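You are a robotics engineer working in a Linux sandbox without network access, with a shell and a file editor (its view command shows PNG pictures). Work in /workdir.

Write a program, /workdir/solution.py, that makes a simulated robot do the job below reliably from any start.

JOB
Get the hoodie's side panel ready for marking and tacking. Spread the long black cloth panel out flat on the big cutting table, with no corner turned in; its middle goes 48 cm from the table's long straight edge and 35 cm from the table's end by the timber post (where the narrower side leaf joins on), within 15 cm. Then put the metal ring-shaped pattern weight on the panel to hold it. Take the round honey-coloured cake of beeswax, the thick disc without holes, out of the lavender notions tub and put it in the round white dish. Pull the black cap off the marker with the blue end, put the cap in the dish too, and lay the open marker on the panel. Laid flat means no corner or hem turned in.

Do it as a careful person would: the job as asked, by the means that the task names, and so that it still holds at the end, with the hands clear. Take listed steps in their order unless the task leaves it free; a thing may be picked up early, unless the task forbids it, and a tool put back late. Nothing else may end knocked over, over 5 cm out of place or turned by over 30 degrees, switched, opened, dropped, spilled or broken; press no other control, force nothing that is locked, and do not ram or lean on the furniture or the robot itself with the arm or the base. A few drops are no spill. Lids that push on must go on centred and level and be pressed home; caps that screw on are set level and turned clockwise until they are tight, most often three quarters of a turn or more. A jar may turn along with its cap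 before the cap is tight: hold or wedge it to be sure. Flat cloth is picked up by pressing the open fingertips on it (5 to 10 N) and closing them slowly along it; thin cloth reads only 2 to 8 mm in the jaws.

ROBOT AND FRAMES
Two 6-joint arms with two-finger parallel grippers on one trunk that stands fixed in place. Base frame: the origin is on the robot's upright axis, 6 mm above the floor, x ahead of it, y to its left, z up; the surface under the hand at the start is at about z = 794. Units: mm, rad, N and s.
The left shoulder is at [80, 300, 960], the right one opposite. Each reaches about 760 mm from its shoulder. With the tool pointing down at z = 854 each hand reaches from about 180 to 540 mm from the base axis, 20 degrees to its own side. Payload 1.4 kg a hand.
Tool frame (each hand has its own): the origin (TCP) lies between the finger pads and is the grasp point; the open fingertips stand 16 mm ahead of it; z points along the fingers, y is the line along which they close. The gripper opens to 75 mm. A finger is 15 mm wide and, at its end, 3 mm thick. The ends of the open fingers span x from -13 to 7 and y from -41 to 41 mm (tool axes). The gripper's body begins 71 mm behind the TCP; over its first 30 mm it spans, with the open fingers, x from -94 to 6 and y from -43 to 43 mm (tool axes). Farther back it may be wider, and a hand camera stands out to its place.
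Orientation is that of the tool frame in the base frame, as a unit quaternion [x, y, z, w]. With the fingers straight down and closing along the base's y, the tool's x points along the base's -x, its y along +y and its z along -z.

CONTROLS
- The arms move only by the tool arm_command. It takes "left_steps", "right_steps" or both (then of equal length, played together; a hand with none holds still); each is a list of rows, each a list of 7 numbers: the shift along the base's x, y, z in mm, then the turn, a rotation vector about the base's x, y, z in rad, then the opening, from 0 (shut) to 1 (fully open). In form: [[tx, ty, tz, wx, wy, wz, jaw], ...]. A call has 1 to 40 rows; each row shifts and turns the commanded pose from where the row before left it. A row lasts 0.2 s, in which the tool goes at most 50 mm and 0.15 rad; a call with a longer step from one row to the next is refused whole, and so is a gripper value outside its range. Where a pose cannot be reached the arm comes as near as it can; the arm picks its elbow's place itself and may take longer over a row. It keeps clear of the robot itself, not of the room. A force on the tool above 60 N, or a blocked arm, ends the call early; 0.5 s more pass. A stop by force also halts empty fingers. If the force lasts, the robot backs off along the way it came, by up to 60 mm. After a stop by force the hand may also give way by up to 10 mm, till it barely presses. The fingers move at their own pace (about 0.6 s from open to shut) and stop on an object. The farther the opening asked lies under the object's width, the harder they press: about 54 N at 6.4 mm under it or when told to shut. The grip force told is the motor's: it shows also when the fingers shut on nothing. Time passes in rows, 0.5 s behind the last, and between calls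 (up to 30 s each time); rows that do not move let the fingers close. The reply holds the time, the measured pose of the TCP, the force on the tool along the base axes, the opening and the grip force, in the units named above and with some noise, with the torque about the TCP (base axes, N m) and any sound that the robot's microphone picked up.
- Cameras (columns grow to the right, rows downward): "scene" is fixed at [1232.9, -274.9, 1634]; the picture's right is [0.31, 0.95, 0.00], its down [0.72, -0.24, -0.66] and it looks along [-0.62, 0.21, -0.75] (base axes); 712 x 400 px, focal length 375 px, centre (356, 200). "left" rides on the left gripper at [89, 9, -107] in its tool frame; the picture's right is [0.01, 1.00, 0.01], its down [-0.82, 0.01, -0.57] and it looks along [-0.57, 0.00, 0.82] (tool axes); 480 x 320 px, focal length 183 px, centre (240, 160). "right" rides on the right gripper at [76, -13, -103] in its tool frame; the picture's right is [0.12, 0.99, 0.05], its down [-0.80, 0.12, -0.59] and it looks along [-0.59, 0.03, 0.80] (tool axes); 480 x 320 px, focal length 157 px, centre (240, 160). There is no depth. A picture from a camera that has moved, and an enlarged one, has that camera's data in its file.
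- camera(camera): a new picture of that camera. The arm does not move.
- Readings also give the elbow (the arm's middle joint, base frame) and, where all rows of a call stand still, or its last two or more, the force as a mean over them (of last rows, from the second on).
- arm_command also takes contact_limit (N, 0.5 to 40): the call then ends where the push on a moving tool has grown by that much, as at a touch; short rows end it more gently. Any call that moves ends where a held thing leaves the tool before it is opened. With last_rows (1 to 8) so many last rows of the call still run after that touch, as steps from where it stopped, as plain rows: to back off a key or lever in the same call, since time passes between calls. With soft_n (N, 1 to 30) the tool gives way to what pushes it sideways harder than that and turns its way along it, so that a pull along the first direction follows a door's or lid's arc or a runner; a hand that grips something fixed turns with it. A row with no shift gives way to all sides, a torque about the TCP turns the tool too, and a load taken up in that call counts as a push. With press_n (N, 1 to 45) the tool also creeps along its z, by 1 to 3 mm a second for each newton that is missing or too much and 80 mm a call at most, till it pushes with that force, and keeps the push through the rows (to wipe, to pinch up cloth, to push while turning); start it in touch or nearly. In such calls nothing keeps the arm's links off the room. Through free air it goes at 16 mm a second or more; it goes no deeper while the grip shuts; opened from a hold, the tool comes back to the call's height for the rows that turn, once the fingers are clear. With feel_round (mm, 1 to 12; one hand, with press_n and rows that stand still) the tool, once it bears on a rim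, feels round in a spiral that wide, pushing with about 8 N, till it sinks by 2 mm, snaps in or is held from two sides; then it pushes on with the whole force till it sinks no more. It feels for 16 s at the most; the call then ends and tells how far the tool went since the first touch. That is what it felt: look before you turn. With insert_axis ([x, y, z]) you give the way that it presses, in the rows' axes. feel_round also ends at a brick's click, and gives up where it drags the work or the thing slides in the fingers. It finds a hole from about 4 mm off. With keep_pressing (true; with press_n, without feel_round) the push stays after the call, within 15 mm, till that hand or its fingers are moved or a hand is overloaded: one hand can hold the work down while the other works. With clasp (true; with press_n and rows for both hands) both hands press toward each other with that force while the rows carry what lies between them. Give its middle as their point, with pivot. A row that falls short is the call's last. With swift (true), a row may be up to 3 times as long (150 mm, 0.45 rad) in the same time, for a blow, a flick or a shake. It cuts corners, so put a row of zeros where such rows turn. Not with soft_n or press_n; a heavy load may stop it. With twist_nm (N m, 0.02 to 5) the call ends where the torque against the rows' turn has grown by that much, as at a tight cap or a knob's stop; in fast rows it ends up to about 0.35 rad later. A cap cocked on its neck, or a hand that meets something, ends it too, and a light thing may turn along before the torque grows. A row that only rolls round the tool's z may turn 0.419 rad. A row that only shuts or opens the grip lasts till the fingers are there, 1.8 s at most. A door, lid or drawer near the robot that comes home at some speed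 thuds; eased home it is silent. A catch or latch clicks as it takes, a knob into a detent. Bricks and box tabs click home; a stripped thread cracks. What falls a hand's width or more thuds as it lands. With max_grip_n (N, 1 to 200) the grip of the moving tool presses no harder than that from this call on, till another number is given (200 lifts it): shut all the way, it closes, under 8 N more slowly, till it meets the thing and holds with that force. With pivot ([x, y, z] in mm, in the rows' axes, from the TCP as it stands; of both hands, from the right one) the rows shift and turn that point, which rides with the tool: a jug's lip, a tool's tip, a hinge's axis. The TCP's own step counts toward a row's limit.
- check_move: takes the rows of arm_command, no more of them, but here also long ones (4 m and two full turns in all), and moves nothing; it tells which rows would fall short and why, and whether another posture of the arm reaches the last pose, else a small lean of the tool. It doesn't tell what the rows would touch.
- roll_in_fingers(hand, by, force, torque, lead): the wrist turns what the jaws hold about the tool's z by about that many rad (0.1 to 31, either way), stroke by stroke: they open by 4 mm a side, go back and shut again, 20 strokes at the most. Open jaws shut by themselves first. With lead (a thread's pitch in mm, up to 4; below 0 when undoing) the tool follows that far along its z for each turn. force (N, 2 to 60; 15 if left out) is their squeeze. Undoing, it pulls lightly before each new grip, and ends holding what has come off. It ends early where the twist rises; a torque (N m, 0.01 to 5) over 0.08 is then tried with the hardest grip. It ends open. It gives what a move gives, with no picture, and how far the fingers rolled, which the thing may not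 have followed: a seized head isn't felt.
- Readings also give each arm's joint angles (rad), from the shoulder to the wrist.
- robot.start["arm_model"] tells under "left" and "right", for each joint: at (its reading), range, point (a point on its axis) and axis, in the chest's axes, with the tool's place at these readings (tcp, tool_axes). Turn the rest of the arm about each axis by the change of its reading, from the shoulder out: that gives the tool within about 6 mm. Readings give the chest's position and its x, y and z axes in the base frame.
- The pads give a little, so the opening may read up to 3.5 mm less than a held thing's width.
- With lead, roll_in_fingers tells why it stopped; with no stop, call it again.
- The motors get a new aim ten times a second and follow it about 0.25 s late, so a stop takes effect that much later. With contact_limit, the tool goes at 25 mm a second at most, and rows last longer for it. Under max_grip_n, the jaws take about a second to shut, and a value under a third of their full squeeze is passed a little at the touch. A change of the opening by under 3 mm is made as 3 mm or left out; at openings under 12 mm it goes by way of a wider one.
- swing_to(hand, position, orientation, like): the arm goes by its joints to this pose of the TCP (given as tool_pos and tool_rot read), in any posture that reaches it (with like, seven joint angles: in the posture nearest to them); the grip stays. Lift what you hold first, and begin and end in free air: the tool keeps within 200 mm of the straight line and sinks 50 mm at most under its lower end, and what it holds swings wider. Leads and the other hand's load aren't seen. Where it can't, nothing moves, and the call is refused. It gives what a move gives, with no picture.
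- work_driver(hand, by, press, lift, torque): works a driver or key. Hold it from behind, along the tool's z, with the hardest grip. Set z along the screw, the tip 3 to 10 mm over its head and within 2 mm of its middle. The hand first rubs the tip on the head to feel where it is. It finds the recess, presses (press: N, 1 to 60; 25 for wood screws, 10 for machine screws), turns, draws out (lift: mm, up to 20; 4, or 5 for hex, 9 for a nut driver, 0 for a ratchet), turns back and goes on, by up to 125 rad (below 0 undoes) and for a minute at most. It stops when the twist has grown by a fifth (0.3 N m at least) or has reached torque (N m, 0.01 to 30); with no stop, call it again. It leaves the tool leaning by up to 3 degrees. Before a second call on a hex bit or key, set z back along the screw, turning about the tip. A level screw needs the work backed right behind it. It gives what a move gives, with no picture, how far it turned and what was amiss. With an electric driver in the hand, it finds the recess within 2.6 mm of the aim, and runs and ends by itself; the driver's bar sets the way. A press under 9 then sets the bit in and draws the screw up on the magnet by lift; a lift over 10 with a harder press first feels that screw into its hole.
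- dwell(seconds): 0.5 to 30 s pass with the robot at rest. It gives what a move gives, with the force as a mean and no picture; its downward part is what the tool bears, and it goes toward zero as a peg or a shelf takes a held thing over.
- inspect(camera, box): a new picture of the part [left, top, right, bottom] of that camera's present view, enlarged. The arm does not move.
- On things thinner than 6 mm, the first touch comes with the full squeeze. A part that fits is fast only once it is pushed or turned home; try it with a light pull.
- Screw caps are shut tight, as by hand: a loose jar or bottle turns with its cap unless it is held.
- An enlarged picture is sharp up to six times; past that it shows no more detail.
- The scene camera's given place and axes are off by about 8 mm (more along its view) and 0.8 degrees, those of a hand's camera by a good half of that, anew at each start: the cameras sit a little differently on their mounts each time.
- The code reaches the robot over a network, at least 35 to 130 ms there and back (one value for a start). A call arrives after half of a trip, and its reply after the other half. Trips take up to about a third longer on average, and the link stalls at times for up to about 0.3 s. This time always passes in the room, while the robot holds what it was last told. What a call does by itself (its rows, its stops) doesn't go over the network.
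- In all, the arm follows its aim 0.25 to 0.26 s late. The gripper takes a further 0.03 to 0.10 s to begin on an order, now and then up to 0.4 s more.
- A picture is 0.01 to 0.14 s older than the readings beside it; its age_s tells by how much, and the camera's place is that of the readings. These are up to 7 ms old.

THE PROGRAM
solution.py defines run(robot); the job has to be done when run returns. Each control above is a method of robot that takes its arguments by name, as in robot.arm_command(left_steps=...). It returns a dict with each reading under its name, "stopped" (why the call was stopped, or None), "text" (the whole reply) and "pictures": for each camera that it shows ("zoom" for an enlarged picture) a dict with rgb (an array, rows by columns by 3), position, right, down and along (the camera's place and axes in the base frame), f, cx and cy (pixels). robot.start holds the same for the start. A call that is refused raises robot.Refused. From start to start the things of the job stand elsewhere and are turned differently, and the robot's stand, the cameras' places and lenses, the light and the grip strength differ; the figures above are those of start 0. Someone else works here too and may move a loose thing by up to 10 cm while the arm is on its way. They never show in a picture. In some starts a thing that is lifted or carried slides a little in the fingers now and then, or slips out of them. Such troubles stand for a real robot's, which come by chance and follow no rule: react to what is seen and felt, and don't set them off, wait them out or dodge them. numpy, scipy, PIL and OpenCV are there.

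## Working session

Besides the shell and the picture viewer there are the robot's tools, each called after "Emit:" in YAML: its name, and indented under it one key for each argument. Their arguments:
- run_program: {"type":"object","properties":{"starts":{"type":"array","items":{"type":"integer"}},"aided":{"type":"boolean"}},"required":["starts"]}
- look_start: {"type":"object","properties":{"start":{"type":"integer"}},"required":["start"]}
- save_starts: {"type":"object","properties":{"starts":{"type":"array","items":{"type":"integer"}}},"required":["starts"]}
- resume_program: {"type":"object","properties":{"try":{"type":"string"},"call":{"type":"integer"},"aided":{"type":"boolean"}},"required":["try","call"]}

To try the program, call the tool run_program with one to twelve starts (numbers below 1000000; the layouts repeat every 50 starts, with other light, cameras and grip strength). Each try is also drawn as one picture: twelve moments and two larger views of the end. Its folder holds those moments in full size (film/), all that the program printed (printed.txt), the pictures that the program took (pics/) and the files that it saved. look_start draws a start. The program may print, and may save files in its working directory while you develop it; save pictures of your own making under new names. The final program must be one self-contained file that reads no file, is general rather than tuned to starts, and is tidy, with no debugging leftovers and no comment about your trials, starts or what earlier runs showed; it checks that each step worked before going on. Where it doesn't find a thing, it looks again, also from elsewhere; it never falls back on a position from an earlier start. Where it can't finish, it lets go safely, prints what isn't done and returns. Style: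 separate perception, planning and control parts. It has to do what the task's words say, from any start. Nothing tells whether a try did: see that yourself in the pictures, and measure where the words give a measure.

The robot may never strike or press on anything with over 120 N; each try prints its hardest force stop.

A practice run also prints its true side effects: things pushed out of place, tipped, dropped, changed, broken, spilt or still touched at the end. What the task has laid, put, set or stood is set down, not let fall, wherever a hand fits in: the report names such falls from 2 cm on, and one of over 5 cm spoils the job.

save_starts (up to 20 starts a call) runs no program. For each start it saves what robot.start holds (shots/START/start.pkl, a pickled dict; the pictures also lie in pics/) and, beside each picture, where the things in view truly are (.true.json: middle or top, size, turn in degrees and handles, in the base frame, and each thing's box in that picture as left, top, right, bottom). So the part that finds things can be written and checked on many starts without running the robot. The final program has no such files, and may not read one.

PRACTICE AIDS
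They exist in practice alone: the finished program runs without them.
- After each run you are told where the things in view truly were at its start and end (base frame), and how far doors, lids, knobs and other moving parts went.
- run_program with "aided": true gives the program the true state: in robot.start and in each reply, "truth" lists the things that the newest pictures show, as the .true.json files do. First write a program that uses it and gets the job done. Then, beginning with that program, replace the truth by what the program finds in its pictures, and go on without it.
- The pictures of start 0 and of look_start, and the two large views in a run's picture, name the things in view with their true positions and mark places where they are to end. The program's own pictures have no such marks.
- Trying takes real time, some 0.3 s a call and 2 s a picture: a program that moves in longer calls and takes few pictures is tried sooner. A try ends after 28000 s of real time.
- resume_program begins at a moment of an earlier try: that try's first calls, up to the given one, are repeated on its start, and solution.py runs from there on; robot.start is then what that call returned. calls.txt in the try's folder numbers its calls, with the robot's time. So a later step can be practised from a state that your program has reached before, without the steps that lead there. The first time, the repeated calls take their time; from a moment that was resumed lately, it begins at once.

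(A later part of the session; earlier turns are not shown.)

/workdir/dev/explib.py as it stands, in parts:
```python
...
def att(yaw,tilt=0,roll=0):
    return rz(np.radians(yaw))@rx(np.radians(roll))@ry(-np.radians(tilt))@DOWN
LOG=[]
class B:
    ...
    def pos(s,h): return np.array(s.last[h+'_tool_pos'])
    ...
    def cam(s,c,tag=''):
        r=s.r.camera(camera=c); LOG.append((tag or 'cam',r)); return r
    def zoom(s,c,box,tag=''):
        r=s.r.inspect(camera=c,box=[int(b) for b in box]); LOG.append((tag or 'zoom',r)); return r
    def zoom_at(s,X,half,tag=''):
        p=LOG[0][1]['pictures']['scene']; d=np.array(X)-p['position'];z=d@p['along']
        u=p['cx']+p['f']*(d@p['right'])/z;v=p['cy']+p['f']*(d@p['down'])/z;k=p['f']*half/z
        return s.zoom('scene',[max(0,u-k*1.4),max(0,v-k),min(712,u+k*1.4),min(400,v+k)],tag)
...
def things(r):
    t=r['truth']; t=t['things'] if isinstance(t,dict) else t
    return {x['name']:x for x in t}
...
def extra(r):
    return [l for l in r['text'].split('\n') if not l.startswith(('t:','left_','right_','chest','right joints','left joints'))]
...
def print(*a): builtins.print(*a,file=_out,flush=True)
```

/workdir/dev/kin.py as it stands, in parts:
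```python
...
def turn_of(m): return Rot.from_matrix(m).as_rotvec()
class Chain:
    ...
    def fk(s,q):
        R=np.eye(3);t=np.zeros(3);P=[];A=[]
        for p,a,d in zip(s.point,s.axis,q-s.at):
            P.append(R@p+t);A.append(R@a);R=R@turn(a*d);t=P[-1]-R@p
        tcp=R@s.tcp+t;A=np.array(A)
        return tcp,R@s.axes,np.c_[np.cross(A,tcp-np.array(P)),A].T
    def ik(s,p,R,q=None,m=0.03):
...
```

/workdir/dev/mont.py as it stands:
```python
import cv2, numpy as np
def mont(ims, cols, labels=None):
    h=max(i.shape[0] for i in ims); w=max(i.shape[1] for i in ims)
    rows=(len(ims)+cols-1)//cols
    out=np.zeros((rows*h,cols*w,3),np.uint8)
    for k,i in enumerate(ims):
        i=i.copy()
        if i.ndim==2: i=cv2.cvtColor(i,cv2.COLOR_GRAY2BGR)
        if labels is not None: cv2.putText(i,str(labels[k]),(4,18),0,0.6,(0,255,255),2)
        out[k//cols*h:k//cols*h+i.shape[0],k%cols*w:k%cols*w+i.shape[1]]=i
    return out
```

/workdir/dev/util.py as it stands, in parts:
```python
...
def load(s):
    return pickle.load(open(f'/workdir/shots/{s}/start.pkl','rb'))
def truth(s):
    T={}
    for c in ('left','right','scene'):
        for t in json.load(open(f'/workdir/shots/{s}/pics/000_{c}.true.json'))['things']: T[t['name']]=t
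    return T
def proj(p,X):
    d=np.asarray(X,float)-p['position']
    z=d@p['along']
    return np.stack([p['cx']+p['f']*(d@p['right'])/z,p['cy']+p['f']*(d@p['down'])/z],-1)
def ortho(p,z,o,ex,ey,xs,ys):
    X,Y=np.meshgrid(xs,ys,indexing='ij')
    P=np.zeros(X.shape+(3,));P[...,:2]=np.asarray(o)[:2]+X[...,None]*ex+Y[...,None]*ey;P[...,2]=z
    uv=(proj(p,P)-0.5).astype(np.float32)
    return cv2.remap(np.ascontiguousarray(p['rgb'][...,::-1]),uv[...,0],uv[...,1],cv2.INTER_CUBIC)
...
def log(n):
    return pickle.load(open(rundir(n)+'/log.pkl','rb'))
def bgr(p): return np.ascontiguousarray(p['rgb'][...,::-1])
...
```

Emit:
run_program:
  starts: [33]

```text
start 33: the program ran to its end; ended at 23 s after 22 calls; force stops 0; side effects: pattern weight lies mostly off the cloth; marker blue lies mostly off the cloth; picture: runs/007_start33/film.png
truly, at the start (base frame, mm): black side panel middle [484.0, -440.0, 796.0], its own corners [[317.0, -374.0, 796.0], [312.0, -486.0, 796.0], [648.0, -498.0, 796.0], [654.0, -387.0, 796.0]], 100% lying open; left end of the cutting table top [732.0, -202.0, 795.0], turned -91.0 degrees; pattern weight middle [327.0, -147.0, 799.0], turned -121.0 degrees; cake of beeswax middle [484.0, 52.0, 807.0], turned 26.0 degrees; sorting dish top [435.0, -106.0, 802.0], turned -76.0 degrees; fabric marker middle [332.0, -305.0, 802.0], turned -99.0 degrees; spool of thread middle [400.0, 262.0, 824.0], turned -82.0 degrees; spool of thread middle [345.0, 206.0, 824.0], turned -82.0 degrees; spool of thread middle [393.0, 221.0, 824.0], turned -82.0 degrees; thread cone middle [454.0, 239.0, 844.0], turned -82.0 degrees; thread cone middle [375.0, 157.0, 844.0], turned -82.0 degrees; spool of thread middle [455.0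, 287.0, 824.0], turned -82.0 degrees; marker cap middle [278.0, -295.0, 802.0], turned -99.0 degrees; sorting dish middle [435.0, -106.0, 813.0], turned -76.0 degrees; spare button middle [322.0, 127.0, 800.0], turned -82.0 degrees; card of bias binding middle [441.0, 164.0, 804.0], turned -74.0 degrees
truly, at the end (base frame, mm): black side panel middle [484.0, -440.0, 796.0], its own corners [[317.0, -374.0, 796.0], [312.0, -486.0, 796.0], [648.0, -498.0, 796.0], [654.0, -387.0, 796.0]], 100% lying open; left end of the cutting table top [732.0, -202.0, 795.0], turned -91.0 degrees; pattern weight middle [327.0, -147.0, 799.0], turned -121.0 degrees; cake of beeswax middle [484.0, 52.0, 807.0], turned 26.0 degrees; sorting dish top [435.0, -106.0, 802.0], turned -76.0 degrees; fabric marker middle [332.0, -305.0, 802.0], turned -99.0 degrees; marker cap middle [278.0, -295.0, 802.0], turned -99.0 degrees; sorting dish middle [435.0, -106.0, 813.0], turned -76.0 degrees; big purple bead middle [441.0, 36.0, 807.0], turned -82.0 degrees; chalk pencil middle [463.0, 21.0, 804.0], turned 101.0 degrees; purple bead middle [450.0, 53.0, 804.0], turned -82.0 degrees; ribbed plastic tag middle [403.0, 72.0, 801.0], turned -107.0 degrees; spare button middle [332.0, 95.0, 800.0], turned -52.0 degrees; thimble middle [360.0, 106.0, 809.0], turned -82.0 degrees; spare button middle [322.0, 127.0, 800.0], turned -82.0 degrees; thread cone middle [527.0, 88.0, 831.0], turned 55.0 degrees
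```

```bash
cd /workdir/dev; cut -c1-260 ../runs/007*/trace.txt | tail -22; python3 -c "
from util import *
L=log(7)
ims=[];two=[]
for t,r in L:
    if 'cmd' in r: last=r
    if t=='geo':
        p=r['pictures']['zoom'];im=np.clip(255*(bgr(p)/255.)**.6,0,255).astype(np.uint8)
        z=(np.array(last['right_tool_pos'])-p['position'])@p['along'];k=p['f']/z
        cv2.putText(im,f'{k:.2f}px/mm',(5,20),0,.6,(0,255,255),2);ims.append(im)
    if t=='two': two.append(bgr(list(r['pictures'].values())[0]))
cv2.imwrite('../view/a.png',mont([ims[0],ims[3],ims[4],ims[5],two[0],cv2.resize(np.hstack(two[1:]),(712,237))],2))
"
```

```text
 t=1.0 r cmd [ 285.8 -170.2  960. ] err [2.2 1.  1.4] [-0.    0.   -0.23] F [3.3, 2.5, 2.1] T [-0.06, 0.03, -0.04] o 75.0 0.0 
 t=3.1 r cmd [ 520. -220.  870.] err [-2.3  1.4  2.1] [-0.1   0.09 -0.24] F [-5.9, -0.5, 0.7] T [-0.01, 0.0, -0.05] o 75.0 0.1 
[]
 t=4.6 r cmd [ 520. -220.  870.] err [-2.1  0.5  1.9] [-0.14  0.09 -0.13] F [-4.1, 0.0, 0.6] T [-0.07, 0.04, -0.03] o 15.0 0.1 
 t=8.1 r cmd [ 520. -220.  850.] err [0.3 0.9 0. ] [-0.37 -0.06  0.26] F [1.4, 1.2, 0.2] T [-0.04, 0.02, 0.04] o 0.0 44.8 
[]
 t=11.4 r cmd [ 400. -200.  900.] err [-0.3 -0.9  1.3] [ 0.57  0.   -0.34] F [-3.8, -1.9, -0.8] T [0.06, -0.05, -0.02] o 15.8 0.0 
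 t=12.9 r cmd [ 574.38 -184.38  843.8 ] err [-110.48  -10.02   37.3 ] [ -8.84 -21.38  27.51] F [-13.6, -1.2, -1.2] T [-0.04, -0.1, 0.02] o 15.8 0.0 
['right hand out of reach, approached as far as the arm can: row 4 (row 4: joint 4 at its end (1 is at the shoulder); short by 24.0 mm and 0.122 rad)']
 t=15.3 r cmd [ 386.3  -252.27  863.8 ] err [-1.2   1.17 -7.8 ] [0.22 0.79 0.13] F [3.3, -1.3, -1.3] T [-0.06, 0.03, 0.04] o 15.8 0.1 
[]
 t=17.2 l cmd [ 330.  100. 1000.] err [-0.3 -1.4  3.4] [-0.79 -0.25  0.36] F [-2.1, 2.0, -0.5] T [-0.01, 0.07, -0.04] o 38.0 0.1 
 t=18.9 l cmd [329.06 -94.98 982.59] err [-0.06  2.18  1.81] [0.04 0.08 0.6 ] F [2.4, -2.1, 1.5] T [0.07, 0.13, 0.0] o 38.0 0.0 
[]
 t=20.6 l cmd [ 341.43 -128.99  925.56] err [0.37 2.09 4.44] [-0.35 -0.31 -0.17] F [-2.8, 4.0, -0.6] T [0.04, 0.05, -0.02] o 38.0 0.0 
[]
 t=22.0 l cmd [ 350.72 -154.49  912.78] err [-1.12  3.89  1.22] [ 0.    0.02 -0.17] F [-2.0, 5.4, 0.3] T [0.04, 0.03, -0.05] o 38.0 0.1 
[]
 t=23.2 l cmd [ 360. -180.  900.] err [0.8 1.9 3.7] [-0.62 -0.43 -0.13] F [-4.0, 7.2, -0.4] T [-0.05, -0.07, -0.06] o 38.0 0.0 
[]
every row is in reach
```

View /workdir/view/a.png

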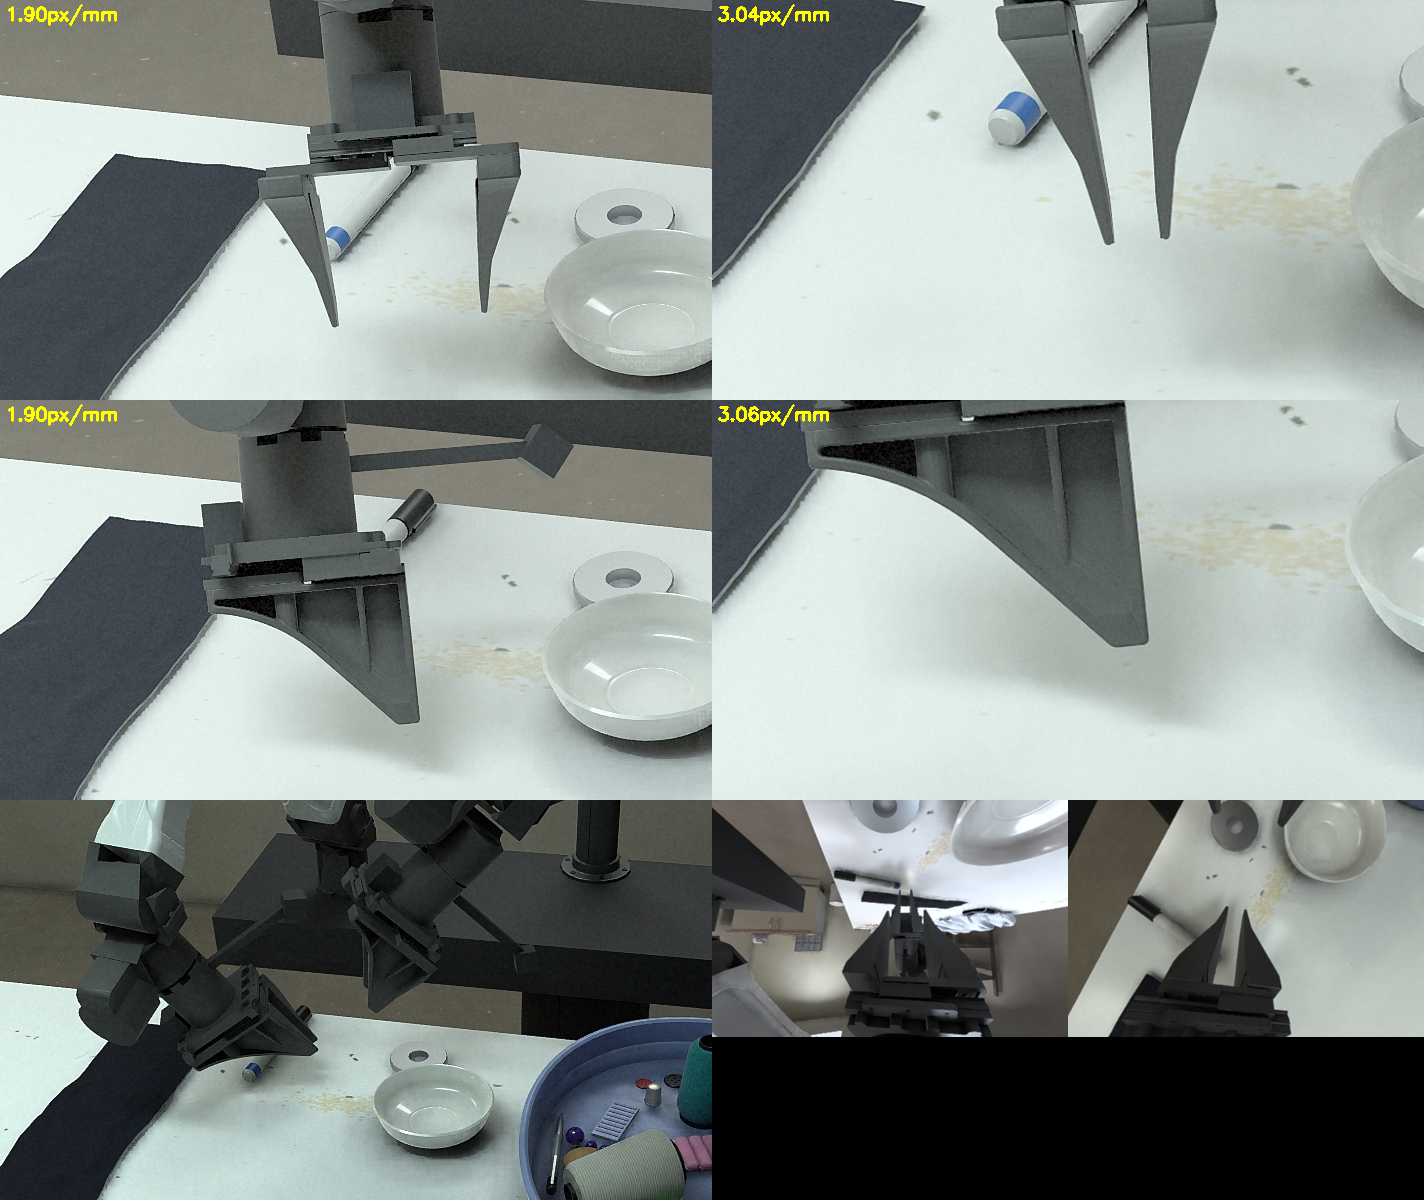

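```bash
cd /workdir
cd dev; python3 -c "
from util import *
ims=[];S={k:[] for k in('white','wax','blue','cloth','cone','rim','cap')}
for s in range(40):
    T=truth(s); t=T['left end of the cutting table']; a=np.radians(t['yaw']+90);d=load(s)
    ex=np.array([np.cos(a),np.sin(a)]);ey=np.array([-ex[1],ex[0]]);o=np.array(t['top'])
    ims.append(ortho(d['pictures']['scene'],o[2],o,ex,ey,np.arange(-600,350,5.),np.arange(-600,600,5.)))
    for c,p in d['pictures'].items():
        def at(X):
            u=proj(p,X).astype(int)
            if 0<=u[0]<p['rgb'].shape[1] and 0<=u[1]<p['rgb'].shape[0]: return p['rgb'][u[1],u[0]].astype(float)
        im=ortho(p,o[2],o,ex,ey,np.arange(-470,0,5.),np.arange(-400,600,5.)).reshape(-1,3)[:,::-1].astype(float); g=im.min(1); w=np.median(im[g>np.percentile(g[g>0],70)],0); S['white'].append(w)
        M=T['fabric marker'];u=np.array([np.cos(np.radians(M['yaw']+90)),np.sin(np.radians(M['yaw']+90)),0])
        B={x['name']:x for x in json.load(open(f'../shots/{s}/pics/000_{c}.true.json'))['things']}
        v=at(np.array(T['cake of beeswax']['centre'])+[-5,0,8])
        if v is not None and v[0]>1.25*v[2]: S['wax'].append(v/w)
        v=at(M['centre']+u*52+[0,0,3])
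        if v is not None and v[2]>1.4*v[0]: S['blue'].append(v/w)
        v=at(T['black side panel']['centre'])
        if v is not None: S['cloth'].append(v/w)
for k,v in S.items():
    if v:
        v=np.array(v);print(k,len(v),np.percentile(v,[0,50,100],axis=0).round(2).tolist(),'lnR/G',np.percentile(np.log(v[:,0]/v[:,1]),[0,5,50,95,100]),'lnB/G',np.percentile(np.log(v[:,2]/v[:,1]),[0,5,50,95,100]))
cv2.imwrite('../view/o.png',mont(ims,8,range(40)))
"
```

```text
white 120 [[89.0, 80.0, 81.0], [212.5, 215.75, 215.0], [255.0, 255.0, 255.0]] lnR/G [-0.13 -0.09 -0.01  0.07  0.11] lnB/G [-0.11 -0.07  0.    0.08  0.14]
wax 57 [[0.24, 0.22, 0.14], [0.57, 0.49, 0.31], [0.87, 0.73, 0.51]] lnR/G [0.09 0.1  0.17 0.22 0.28] lnB/G [-0.72 -0.59 -0.38 -0.21 -0.19]
blue 15 [[0.17, 0.23, 0.42], [0.25, 0.32, 0.67], [0.55, 0.64, 0.88]] lnR/G [-0.51 -0.45 -0.25 -0.14 -0.06] lnB/G [0.21 0.25 0.61 0.8  0.81]
cloth 93 [[0.09, 0.09, 0.11], [0.12, 0.13, 0.15], [1.02, 1.02, 1.02]] lnR/G [-0.17 -0.1  -0.02  0.07  0.09] lnB/G [-0.03 -0.01  0.18  0.31  0.35]
```

View /workdir/view/o.png

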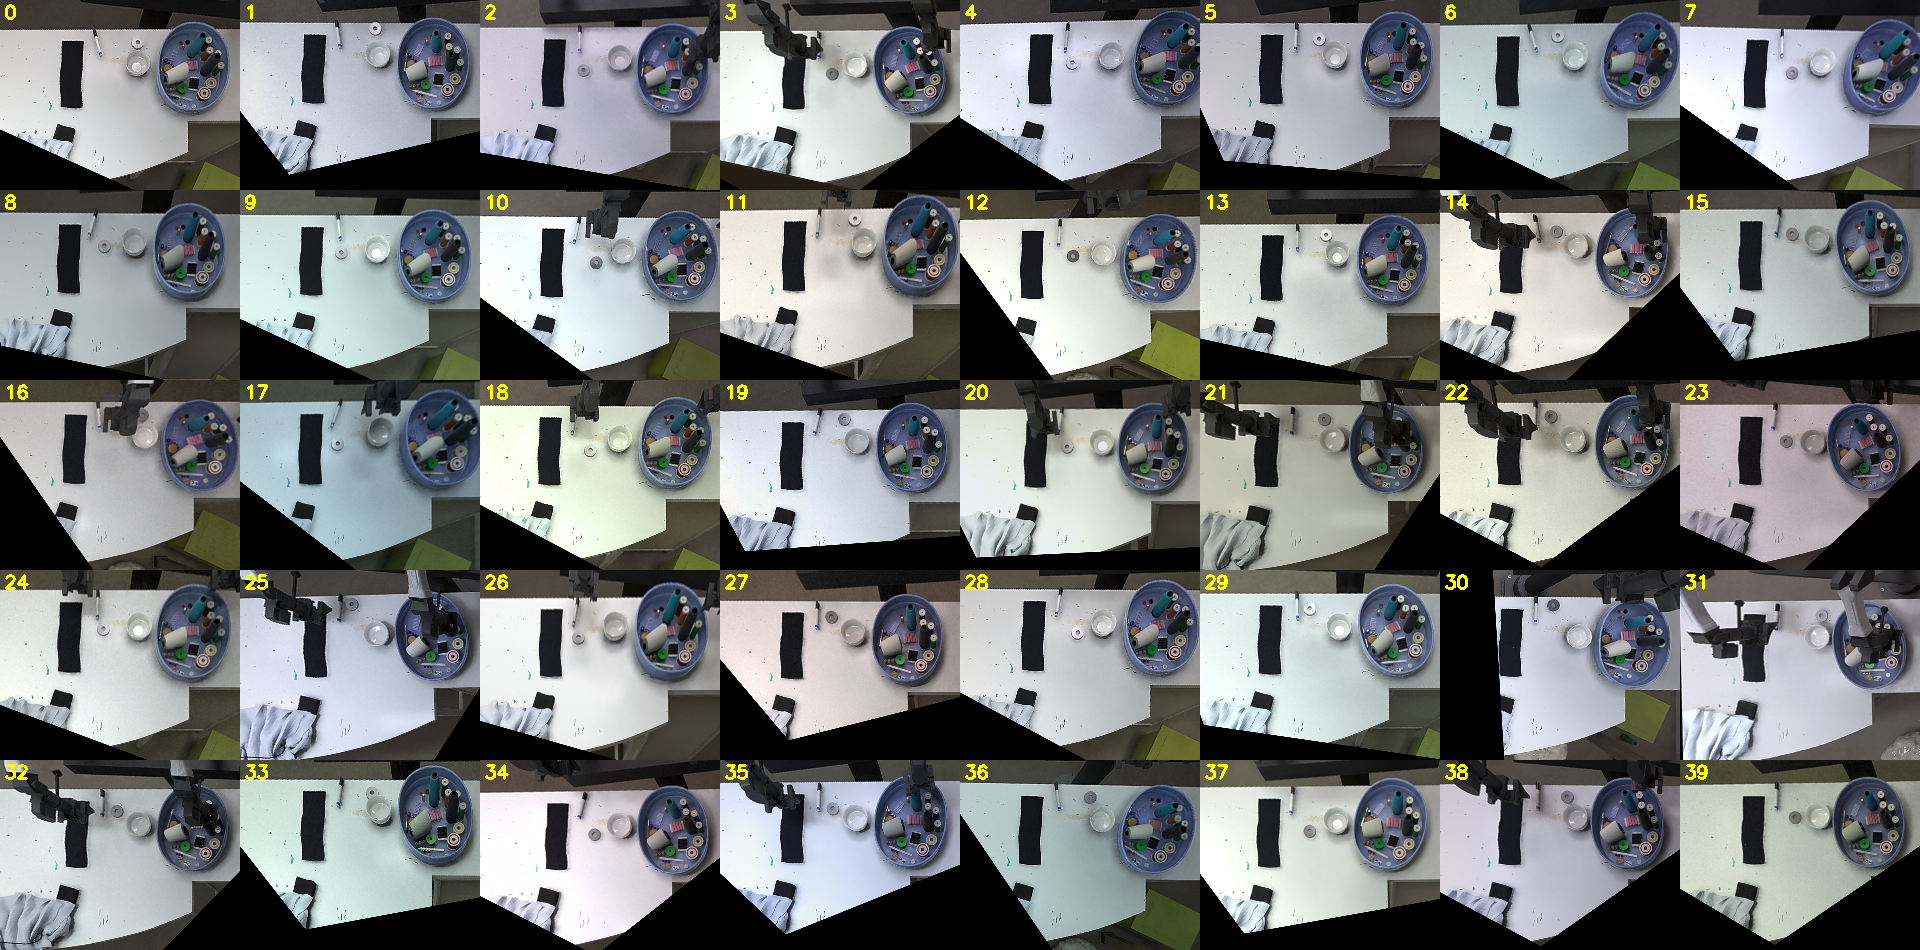

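```bash
cd /workdir; cat > dev/e5.py <<'E'
def main(b):
    S=b.r.start; ch=np.array(S['chest position']); C={h:Chain(S['arm_model'][h]) for h in ('left','right')}
    Q={h:C[h].at.copy() for h in C}; T=things(S)
    def jgo(h,p,R,jaw=1.0):
        c=C[h]; q,e=c.ik(np.array(p)-ch,R,Q[h],0.04)
        if e>3: print('short',h,p,e)
        n=int(abs(q-Q[h]).sum()/0.12)+1; rows=[];p0,R0,_=c.fk(Q[h])
        n=max(n,int(np.linalg.norm(c.fk(q)[0]-p0)/35)+1)
        for i in range(1,n+1):
            p1,R1,_=c.fk(Q[h]+(q-Q[h])*i/n); rows.append([*map(float,p1-p0),*map(float,turn_of(R1@R0.T)),jaw]);p0,R0=p1,R1
        rows.append([0]*6+[jaw])
        for i in range(0,len(rows),40):
            b.last=b.r.arm_command(**{h+'_steps':rows[i:i+40]})
            if extra(b.last): print(extra(b.last))
        Q[h]=q; LOG.append(('move',dict(b.last,cmd=(h,p1+ch,R1))))
    def see(h,tag):
        r=b.cam(h,tag); T.update(things(r)); return r['pictures'][h]
    def close(h,tag,X,half):
        p=see(h,tag); d=np.array(X)-p['position'];z=d@p['along']
        u=p['cx']+p['f']*(d@p['right'])/z;v=p['cy']+p['f']*(d@p['down'])/z;k=p['f']*half/z
        b.zoom(h,[max(0,u-k*1.5),max(0,v-k),min(480,u+k*1.5),min(320,v+k)],tag+'_z')
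    for h in C: jgo(h,b.pos(h)*[1,1,0]+[0,0,990],att(0,3))
    jgo('left',[250,480,1000],att(30,10)); jgo('right',[200,-600,1000],att(-30,10))
    b.cam('scene','scene'); b.zoom_at([480,-250,800],280,'scene_z')
    see('left','park');b.zoom('left',[135,70,345,210],'tips');see('right','park');b.zoom('right',[135,70,345,210],'tips')
    h='right'
    for p,y,t,ro in [([330,-330,990],0,0,0),([400,-430,960],60,0,0),([420,-150,950],-60,0,0),([560,-170,930],-90,0,30),([580,-450,920],85,0,-35),([270,-230,900],0,0,0)]:
        jgo(h,p,att(y,t,ro)); see(h,'survey')
    w=np.array(T['pattern weight']['centre']); jgo(h,w+[0,0,70],att(-20,20)); close(h,'ring',w,50)
    M=T['fabric marker']; w=np.array(M['centre']); jgo(h,w+[25,0,60],att(M['yaw']+90,0),.6); close(h,'marker',w,80)
    w=np.array(T['cake of beeswax']['centre'])
    jgo(h,[400,-200,960],att(20,25))
    jgo(h,w+[-25,-10,110],att(22,30),.75); close(h,'wax',w,60)
    D=T['sorting dish']; d=np.array(D.get('top',D.get('centre'))); d[2]=w[2]
    jgo(h,d+[0,0,100],att(22,30)); see(h,'dish')
    jgo(h,[250,-500,1000],att(-30,10))
    h='left'
    for p,y,t,ro in [([400,200,1000],0,15,0),([320,20,990],-50,10,0),([440,-20,980],-100,12,20),([300,-120,960],-10,15,-15),([380,-170,920],-60,35,0)]:
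        jgo(h,p,att(y,t,ro)); see(h,'survey')
    jgo(h,d+[0,20,110],att(-35,40)); see(h,'dish')
    jgo(h,[400,0,1000],att(0,25))
    jgo(h,w+[-25,-10,110],att(15,30),.75); close(h,'wax',w,60)
E
cat dev/explib.py dev/kin.py dev/e5.py > solution.py
```

```text
(no output)
```

Emit:
run_program:
  starts: [15,17,30,33,35,7]
  aided: true

```text
start 15: the program ran to its end; ended at 102 s after 51 calls; force stops 0; side effects: pattern weight lies mostly off the cloth; marker blue lies mostly off the cloth; picture: runs/008_start15/film.png
truly, at the start (base frame, mm): black side panel middle [504.0, -451.0, 797.0], its own corners [[333.0, -397.0, 797.0], [336.0, -509.0, 797.0], [673.0, -498.0, 797.0], [670.0, -386.0, 797.0]], 100% lying open; left end of the cutting table top [736.0, -196.0, 796.0], turned -87.0 degrees; pattern weight middle [386.0, -249.0, 800.0], turned 72.0 degrees; cake of beeswax middle [488.0, 48.0, 808.0], turned -81.0 degrees; sorting dish top [428.0, -116.0, 803.0], turned -88.0 degrees; fabric marker middle [341.0, -322.0, 803.0], turned -95.0 degrees; spool of thread middle [376.0, 244.0, 825.0], turned -74.0 degrees; thread cone middle [432.0, 229.0, 845.0], turned -74.0 degrees; spool of thread middle [375.0, 203.0, 825.0], turned -74.0 degrees; spool of thread middle [330.0, 181.0, 825.0], turned -74.0 degrees; spool of thread middle [427.0, 277.0, 825.0], turned -74.0 degrees; thread cone middle [366.0, 137.0, 845.0], turned -74.0 degrees; sorting dish middle [428.0, -116.0, 814.0], turned -88.0 degrees; marker cap middle [287.0, -316.0, 803.0], turned -95.0 degrees; reel of ribbon middle [487.0, 274.0, 807.0], turned -74.0 degrees; card of bias binding middle [430.0, 153.0, 805.0], turned -66.0 degrees
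truly, at the end (base frame, mm): black side panel middle [504.0, -451.0, 797.0], its own corners [[333.0, -397.0, 797.0], [336.0, -509.0, 797.0], [673.0, -498.0, 797.0], [670.0, -386.0, 797.0]], 100% lying open; left end of the cutting table top [736.0, -196.0, 796.0], turned -87.0 degrees; pattern weight middle [386.0, -249.0, 800.0], turned 72.0 degrees; cake of beeswax middle [488.0, 48.0, 808.0], turned -81.0 degrees; sorting dish top [428.0, -116.0, 803.0], turned -88.0 degrees; fabric marker middle [341.0, -322.0, 803.0], turned -95.0 degrees; big purple bead middle [449.0, 26.0, 808.0], turned -74.0 degrees; purple bead middle [455.0, 44.0, 805.0], turned -74.0 degrees; purple bead middle [457.0, 58.0, 805.0], turned -74.0 degrees; chalk pencil middle [472.0, 14.0, 805.0], turned 109.0 degrees; purple bead middle [464.0, 71.0, 805.0], turned -74.0 degrees; thread cone middle [526.0, 90.0, 832.0], turned 63.0 degrees; purple bead middle [475.0, 77.0, 805.0], turned -74.0 degrees; ribbed plastic tag middle [405.0, 57.0, 802.0], turned -99.0 degrees; thimble middle [358.0, 85.0, 810.0], turned -74.0 degrees; thread cone middle [366.0, 137.0, 845.0], turned -74.0 degrees
truly, parts that move: top left chest drawer slides from 0 (shut) to 323 (open) mm: 0 at the start, 0 to 0 on the way, 0 at the end

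start 17: the program ran to its end; ended at 99 s after 51 calls; force stops 0; side effects: sorting dish is still touched; pattern weight lies mostly off the cloth; marker blue lies mostly off the cloth; picture: runs/008_start17/film.png
truly, at the start (base frame, mm): black side panel middle [494.0, -554.0, 809.0], its own corners [[327.0, -489.0, 809.0], [322.0, -601.0, 809.0], [659.0, -612.0, 809.0], [664.0, -500.0, 809.0]], 100% lying open; left end of the cutting table top [742.0, -315.0, 807.0], turned -90.0 degrees; pattern weight middle [472.0, -423.0, 811.0], turned -17.0 degrees; cake of beeswax middle [502.0, -71.0, 819.0], turned 122.0 degrees; sorting dish top [443.0, -232.0, 814.0], turned -109.0 degrees; fabric marker middle [333.0, -430.0, 815.0], turned -110.0 degrees; sorting dish middle [443.0, -232.0, 825.0], turned -109.0 degrees; spool of thread middle [471.0, 164.0, 836.0], turned -81.0 degrees; spool of thread middle [416.0, 138.0, 836.0], turned -81.0 degrees; marker cap middle [282.0, -410.0, 815.0], turned -110.0 degrees; thread cone middle [470.0, 116.0, 856.0], turned -81.0 degrees; reel of ribbon middle [530.0, 153.0, 818.0], turned -81.0 degrees; spool of thread middle [409.0, 97.0, 836.0], turned -81.0 degrees; spool of thread middle [362.0, 82.0, 836.0], turned -81.0 degrees; chalk pencil middle [482.0, -103.0, 817.0], turned 101.0 degrees; ribbed plastic tag middle [421.0, -52.0, 813.0], turned -106.0 degrees
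truly, at the end (base frame, mm): black side panel middle [494.0, -554.0, 809.0], its own corners [[327.0, -489.0, 809.0], [322.0, -601.0, 809.0], [659.0, -612.0, 809.0], [664.0, -500.0, 809.0]], 100% lying open; left end of the cutting table top [742.0, -315.0, 807.0], turned -90.0 degrees; pattern weight middle [472.0, -423.0, 811.0], turned -17.0 degrees; cake of beeswax middle [505.0, -42.0, 819.0], turned 122.0 degrees; sorting dish top [481.0, -227.0, 814.0], turned -115.0 degrees; fabric marker middle [333.0, -430.0, 815.0], turned -110.0 degrees; sorting dish middle [481.0, -227.0, 825.0], turned -115.0 degrees; ribbed plastic tag middle [429.0, -22.0, 813.0], turned -104.0 degrees; thread cone middle [540.0, -9.0, 843.0], turned 42.0 degrees; thimble middle [386.0, 13.0, 822.0], turned -79.0 degrees; marker cap middle [282.0, -410.0, 815.0], turned -110.0 degrees; card of bias binding middle [463.0, 71.0, 817.0], turned -71.0 degrees; thread cone middle [398.0, 61.0, 856.0], turned -79.0 degrees; notions tub middle [504.0, 74.0, 833.0], turned -79.0 degrees; reel of green elastic middle [592.0, 53.0, 820.0], turned -80.0 degrees; point turner middle [628.0, 54.0, 814.0], turned -92.0 degrees
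truly, parts that move: top left chest drawer slides from 0 (shut) to 323 (open) mm: 0 at the start, 0 to 0 on the way, 0 at the end

start 30: the program ran to its end; ended at 101 s after 51 calls; force stops 0; side effects: pattern weight lies mostly off the cloth; marker blue lies mostly off the cloth; picture: runs/008_start30/film.png
truly, at the start (base frame, mm): black side panel middle [507.0, -452.0, 797.0], its own corners [[341.0, -385.0, 797.0], [335.0, -497.0, 797.0], [672.0, -512.0, 797.0], [678.0, -401.0, 797.0]], 100% lying open; left end of the cutting table top [759.0, -217.0, 795.0], turned -91.0 degrees; pattern weight middle [321.0, -233.0, 799.0], turned -63.0 degrees; cake of beeswax middle [495.0, 20.0, 807.0], turned 101.0 degrees; sorting dish top [483.0, -125.0, 802.0], turned -98.0 degrees; fabric marker middle [348.0, -325.0, 803.0], turned -93.0 degrees; spool of thread middle [398.0, 203.0, 824.0], turned -95.0 degrees; thread cone middle [415.0, 148.0, 844.0], turned -95.0 degrees; spool of thread middle [465.0, 244.0, 824.0], turned -95.0 degrees; spool of thread middle [448.0, 207.0, 824.0], turned -95.0 degrees; marker cap middle [293.0, -321.0, 803.0], turned -93.0 degrees; spare button middle [356.0, 132.0, 801.0], turned -95.0 degrees; thread cone middle [512.0, 210.0, 844.0], turned -95.0 degrees; sorting dish middle [483.0, -125.0, 813.0], turned -98.0 degrees; spool of thread middle [524.0, 256.0, 824.0], turned -95.0 degrees; thimble middle [389.0, 103.0, 810.0], turned -95.0 degrees
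truly, at the end (base frame, mm): black side panel middle [507.0, -452.0, 797.0], its own corners [[341.0, -385.0, 797.0], [335.0, -497.0, 797.0], [672.0, -512.0, 797.0], [678.0, -401.0, 797.0]], 100% lying open; left end of the cutting table top [759.0, -217.0, 795.0], turned -91.0 degrees; pattern weight middle [321.0, -233.0, 799.0], turned -63.0 degrees; cake of beeswax middle [495.0, 20.0, 807.0], turned 101.0 degrees; sorting dish top [483.0, -125.0, 802.0], turned -98.0 degrees; fabric marker middle [348.0, -325.0, 803.0], turned -93.0 degrees; big purple bead middle [451.0, 15.0, 808.0], turned -95.0 degrees; chalk pencil middle [468.0, -5.0, 805.0], turned 87.0 degrees; purple bead middle [463.0, 29.0, 804.0], turned -95.0 degrees; purple bead middle [470.0, 42.0, 804.0], turned -95.0 degrees; thread cone middle [546.0, 45.0, 831.0], turned 41.0 degrees; purple bead middle [481.0, 51.0, 804.0], turned -95.0 degrees; purple bead middle [495.0, 52.0, 804.0], turned -95.0 degrees; ribbed plastic tag middle [422.0, 59.0, 801.0], turned -120.0 degrees; sorting dish middle [483.0, -125.0, 813.0], turned -98.0 degrees; thimble middle [389.0, 103.0, 810.0], turned -95.0 degrees
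truly, parts that move: top left chest drawer slides from 0 (shut) to 323 (open) mm: 0 at the start, 0 to 0 on the way, 0 at the end

start 33: the program ran to its end; ended at 103 s after 51 calls; force stops 0; side effects: pattern weight lies mostly off the cloth; marker blue lies mostly off the cloth; picture: runs/008_start33/film.png
truly, at the start (base frame, mm): black side panel middle [484.0, -440.0, 796.0], its own corners [[317.0, -374.0, 796.0], [312.0, -486.0, 796.0], [648.0, -498.0, 796.0], [654.0, -387.0, 796.0]], 100% lying open; left end of the cutting table top [732.0, -202.0, 795.0], turned -91.0 degrees; pattern weight middle [327.0, -147.0, 799.0], turned -121.0 degrees; cake of beeswax middle [484.0, 52.0, 807.0], turned 26.0 degrees; sorting dish top [435.0, -106.0, 802.0], turned -76.0 degrees; fabric marker middle [332.0, -305.0, 802.0], turned -99.0 degrees; spool of thread middle [400.0, 262.0, 824.0], turned -82.0 degrees; spool of thread middle [345.0, 206.0, 824.0], turned -82.0 degrees; spool of thread middle [393.0, 221.0, 824.0], turned -82.0 degrees; thread cone middle [454.0, 239.0, 844.0], turned -82.0 degrees; thread cone middle [375.0, 157.0, 844.0], turned -82.0 degrees; spool of thread middle [455.0, 287.0, 824.0], turned -82.0 degrees; marker cap middle [278.0, -295.0, 802.0], turned -99.0 degrees; sorting dish middle [435.0, -106.0, 813.0], turned -76.0 degrees; spare button middle [322.0, 127.0, 800.0], turned -82.0 degrees; card of bias binding middle [441.0, 164.0, 804.0], turned -74.0 degrees
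truly, at the end (base frame, mm): black side panel middle [484.0, -440.0, 796.0], its own corners [[317.0, -374.0, 796.0], [312.0, -486.0, 796.0], [648.0, -498.0, 796.0], [654.0, -387.0, 796.0]], 100% lying open; left end of the cutting table top [732.0, -202.0, 795.0], turned -91.0 degrees; pattern weight middle [327.0, -147.0, 799.0], turned -121.0 degrees; cake of beeswax middle [484.0, 52.0, 807.0], turned 26.0 degrees; sorting dish top [435.0, -106.0, 802.0], turned -76.0 degrees; fabric marker middle [332.0, -305.0, 802.0], turned -99.0 degrees; big purple bead middle [441.0, 36.0, 807.0], turned -82.0 degrees; purple bead middle [450.0, 53.0, 804.0], turned -82.0 degrees; chalk pencil middle [463.0, 21.0, 804.0], turned 101.0 degrees; purple bead middle [454.0, 67.0, 804.0], turned -82.0 degrees; purple bead middle [463.0, 78.0, 804.0], turned -82.0 degrees; thread cone middle [527.0, 88.0, 831.0], turned 55.0 degrees; purple bead middle [475.0, 83.0, 804.0], turned -82.0 degrees; ribbed plastic tag middle [403.0, 72.0, 801.0], turned -107.0 degrees; thimble middle [360.0, 106.0, 809.0], turned -82.0 degrees; thread cone middle [375.0, 157.0, 844.0], turned -82.0 degrees
truly, parts that move: top left chest drawer slides from 0 (shut) to 323 (open) mm: 0 at the start, 0 to 0 on the way, 0 at the end

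start 35: the program ran to its end; ended at 105 s after 52 calls; force stops 0; side effects: notions tub was pushed out of place; sorting dish was pushed out of place; sorting dish is still touched; pattern weight lies mostly off the cloth; marker blue lies mostly off the cloth; picture: runs/008_start35/film.png
truly, at the start (base frame, mm): black side panel middle [463.0, -350.0, 806.0], its own corners [[304.0, -267.0, 806.0], [287.0, -377.0, 806.0], [621.0, -425.0, 806.0], [638.0, -315.0, 806.0]], 100% lying open; left end of the cutting table top [736.0, -139.0, 804.0], turned -97.0 degrees; pattern weight middle [391.0, -135.0, 808.0], turned 163.0 degrees; cake of beeswax middle [492.0, 141.0, 816.0], turned 143.0 degrees; sorting dish top [471.0, -19.0, 811.0], turned -100.0 degrees; fabric marker middle [335.0, -197.0, 812.0], turned -100.0 degrees; thread cone middle [436.0, 282.0, 853.0], turned -106.0 degrees; spool of thread middle [429.0, 339.0, 833.0], turned -106.0 degrees; spare button middle [375.0, 276.0, 810.0], turned -106.0 degrees; thimble middle [402.0, 242.0, 819.0], turned -106.0 degrees; spare button middle [371.0, 243.0, 810.0], turned -76.0 degrees; spool of thread middle [479.0, 333.0, 833.0], turned -106.0 degrees; card of bias binding middle [499.0, 261.0, 814.0], turned -98.0 degrees; ribbed plastic tag middle [427.0, 193.0, 810.0], turned -131.0 degrees; spool of thread middle [502.0, 367.0, 833.0], turned -106.0 degrees; thread cone middle [542.0, 325.0, 853.0], turned -106.0 degrees
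truly, at the end (base frame, mm): black side panel middle [463.0, -350.0, 806.0], its own corners [[304.0, -267.0, 806.0], [287.0, -377.0, 806.0], [621.0, -425.0, 806.0], [638.0, -315.0, 806.0]], 100% lying open; left end of the cutting table top [736.0, -139.0, 804.0], turned -97.0 degrees; pattern weight middle [390.0, -135.0, 808.0], turned 162.0 degrees; cake of beeswax middle [534.0, -49.0, 816.0], turned 164.0 degrees; sorting dish top [452.0, -162.0, 811.0], turned 162.0 degrees; fabric marker middle [335.0, -197.0, 812.0], turned -100.0 degrees; chalk pencil middle [521.0, -78.0, 814.0], turned -95.0 degrees; big purple bead middle [499.0, -62.0, 817.0], turned -84.0 degrees; sorting dish middle [452.0, -162.0, 823.0], turned 162.0 degrees; purple bead middle [507.0, -46.0, 814.0], turned -84.0 degrees; purple bead middle [512.0, -32.0, 814.0], turned -85.0 degrees; purple bead middle [523.0, -22.0, 814.0], turned -84.0 degrees; purple bead middle [536.0, -18.0, 814.0], turned -84.0 degrees; thread cone middle [576.0, -21.0, 840.0], turned 38.0 degrees; spool of thread middle [469.0, 166.0, 833.0], turned -84.0 degrees; spool of thread middle [412.0, 115.0, 833.0], turned -85.0 degrees

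start 7: the program ran to its end; ended at 104 s after 51 calls; force stops 0; side effects: pattern weight lies mostly off the cloth; marker blue lies mostly off the cloth; picture: runs/008_start7/film.png
truly, at the start (base frame, mm): black side panel middle [469.0, -446.0, 799.0], its own corners [[303.0, -379.0, 799.0], [297.0, -491.0, 799.0], [634.0, -506.0, 799.0], [640.0, -394.0, 799.0]], 100% lying open; left end of the cutting table top [720.0, -210.0, 797.0], turned -91.0 degrees; pattern weight middle [465.0, -261.0, 801.0], turned 134.0 degrees; cake of beeswax middle [434.0, 59.0, 809.0], turned 48.0 degrees; sorting dish top [434.0, -125.0, 804.0], turned -78.0 degrees; fabric marker middle [328.0, -316.0, 805.0], turned -90.0 degrees; thimble middle [339.0, 156.0, 812.0], turned -103.0 degrees; spare button middle [309.0, 156.0, 802.0], turned -73.0 degrees; ribbed plastic tag middle [366.0, 108.0, 803.0], turned -128.0 degrees; big purple bead middle [389.0, 60.0, 810.0], turned -103.0 degrees; thread cone middle [372.0, 197.0, 846.0], turned -103.0 degrees; spare button middle [311.0, 189.0, 803.0], turned -103.0 degrees; marker cap middle [273.0, -315.0, 805.0], turned -90.0 degrees; sorting dish middle [434.0, -125.0, 815.0], turned -78.0 degrees; chalk pencil middle [403.0, 38.0, 807.0], turned 79.0 degrees; purple bead middle [424.0, 92.0, 806.0], turned -103.0 degrees
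truly, at the end (base frame, mm): black side panel middle [469.0, -446.0, 799.0], its own corners [[303.0, -379.0, 799.0], [297.0, -491.0, 799.0], [634.0, -506.0, 799.0], [640.0, -394.0, 799.0]], 100% lying open; left end of the cutting table top [720.0, -210.0, 797.0], turned -91.0 degrees; pattern weight middle [465.0, -261.0, 801.0], turned 134.0 degrees; cake of beeswax middle [434.0, 59.0, 809.0], turned 48.0 degrees; sorting dish top [434.0, -125.0, 804.0], turned -78.0 degrees; fabric marker middle [328.0, -316.0, 805.0], turned -90.0 degrees; big purple bead middle [389.0, 60.0, 810.0], turned -103.0 degrees; chalk pencil middle [403.0, 38.0, 807.0], turned 79.0 degrees; purple bead middle [403.0, 73.0, 806.0], turned -103.0 degrees; purple bead middle [412.0, 84.0, 806.0], turned -103.0 degrees; purple bead middle [424.0, 92.0, 806.0], turned -103.0 degrees; thread cone middle [487.0, 77.0, 833.0], turned 33.0 degrees; purple bead middle [437.0, 91.0, 806.0], turned -103.0 degrees; ribbed plastic tag middle [366.0, 108.0, 803.0], turned -128.0 degrees; thimble middle [339.0, 156.0, 812.0], turned -103.0 degrees; thread cone middle [372.0, 197.0, 846.0], turned -103.0 degrees
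truly, parts that move: top left chest drawer slides from 0 (shut) to 323 (open) mm: 0 at the start, 0 to 0 on the way, 0 at the end
```

```bash
cd /workdir/dev; cut -c1-160 ../runs/008*/trace.txt | tail; python3 -c "
from util import *
L=pickle.load(open('../runs/008_start17/log.pkl','rb'))
ims=[];lab=[]
for t,r in L[1:]:
    for c,p in r['pictures'].items():
        if not t.startswith('scene'): ims.append(cv2.resize(bgr(p),(360,240),interpolation=cv2.INTER_AREA));lab.append(t)
cv2.imwrite('../view/a.png',mont(ims,5,lab))
"
```

```text
short right [250, -500, 1000] 484.58828911026757
['stops so far: 1']
['stops so far: 1']
['stops so far: 1']
['stops so far: 1']
['left hand out of reach, approached as far as the arm can: row 18 (row 18: the arm would meet the other arm; short by 9.0 mm and 0.087 rad)', 'stops so far: 1'
['left hand out of reach, approached as far as the arm can: row 6 (row 6: the arm would meet the other arm; short by 8.0 mm and 0.07 rad)', 'stops so far: 1']
['stops so far: 1']
['stops so far: 1']
['stops so far: 1']
```

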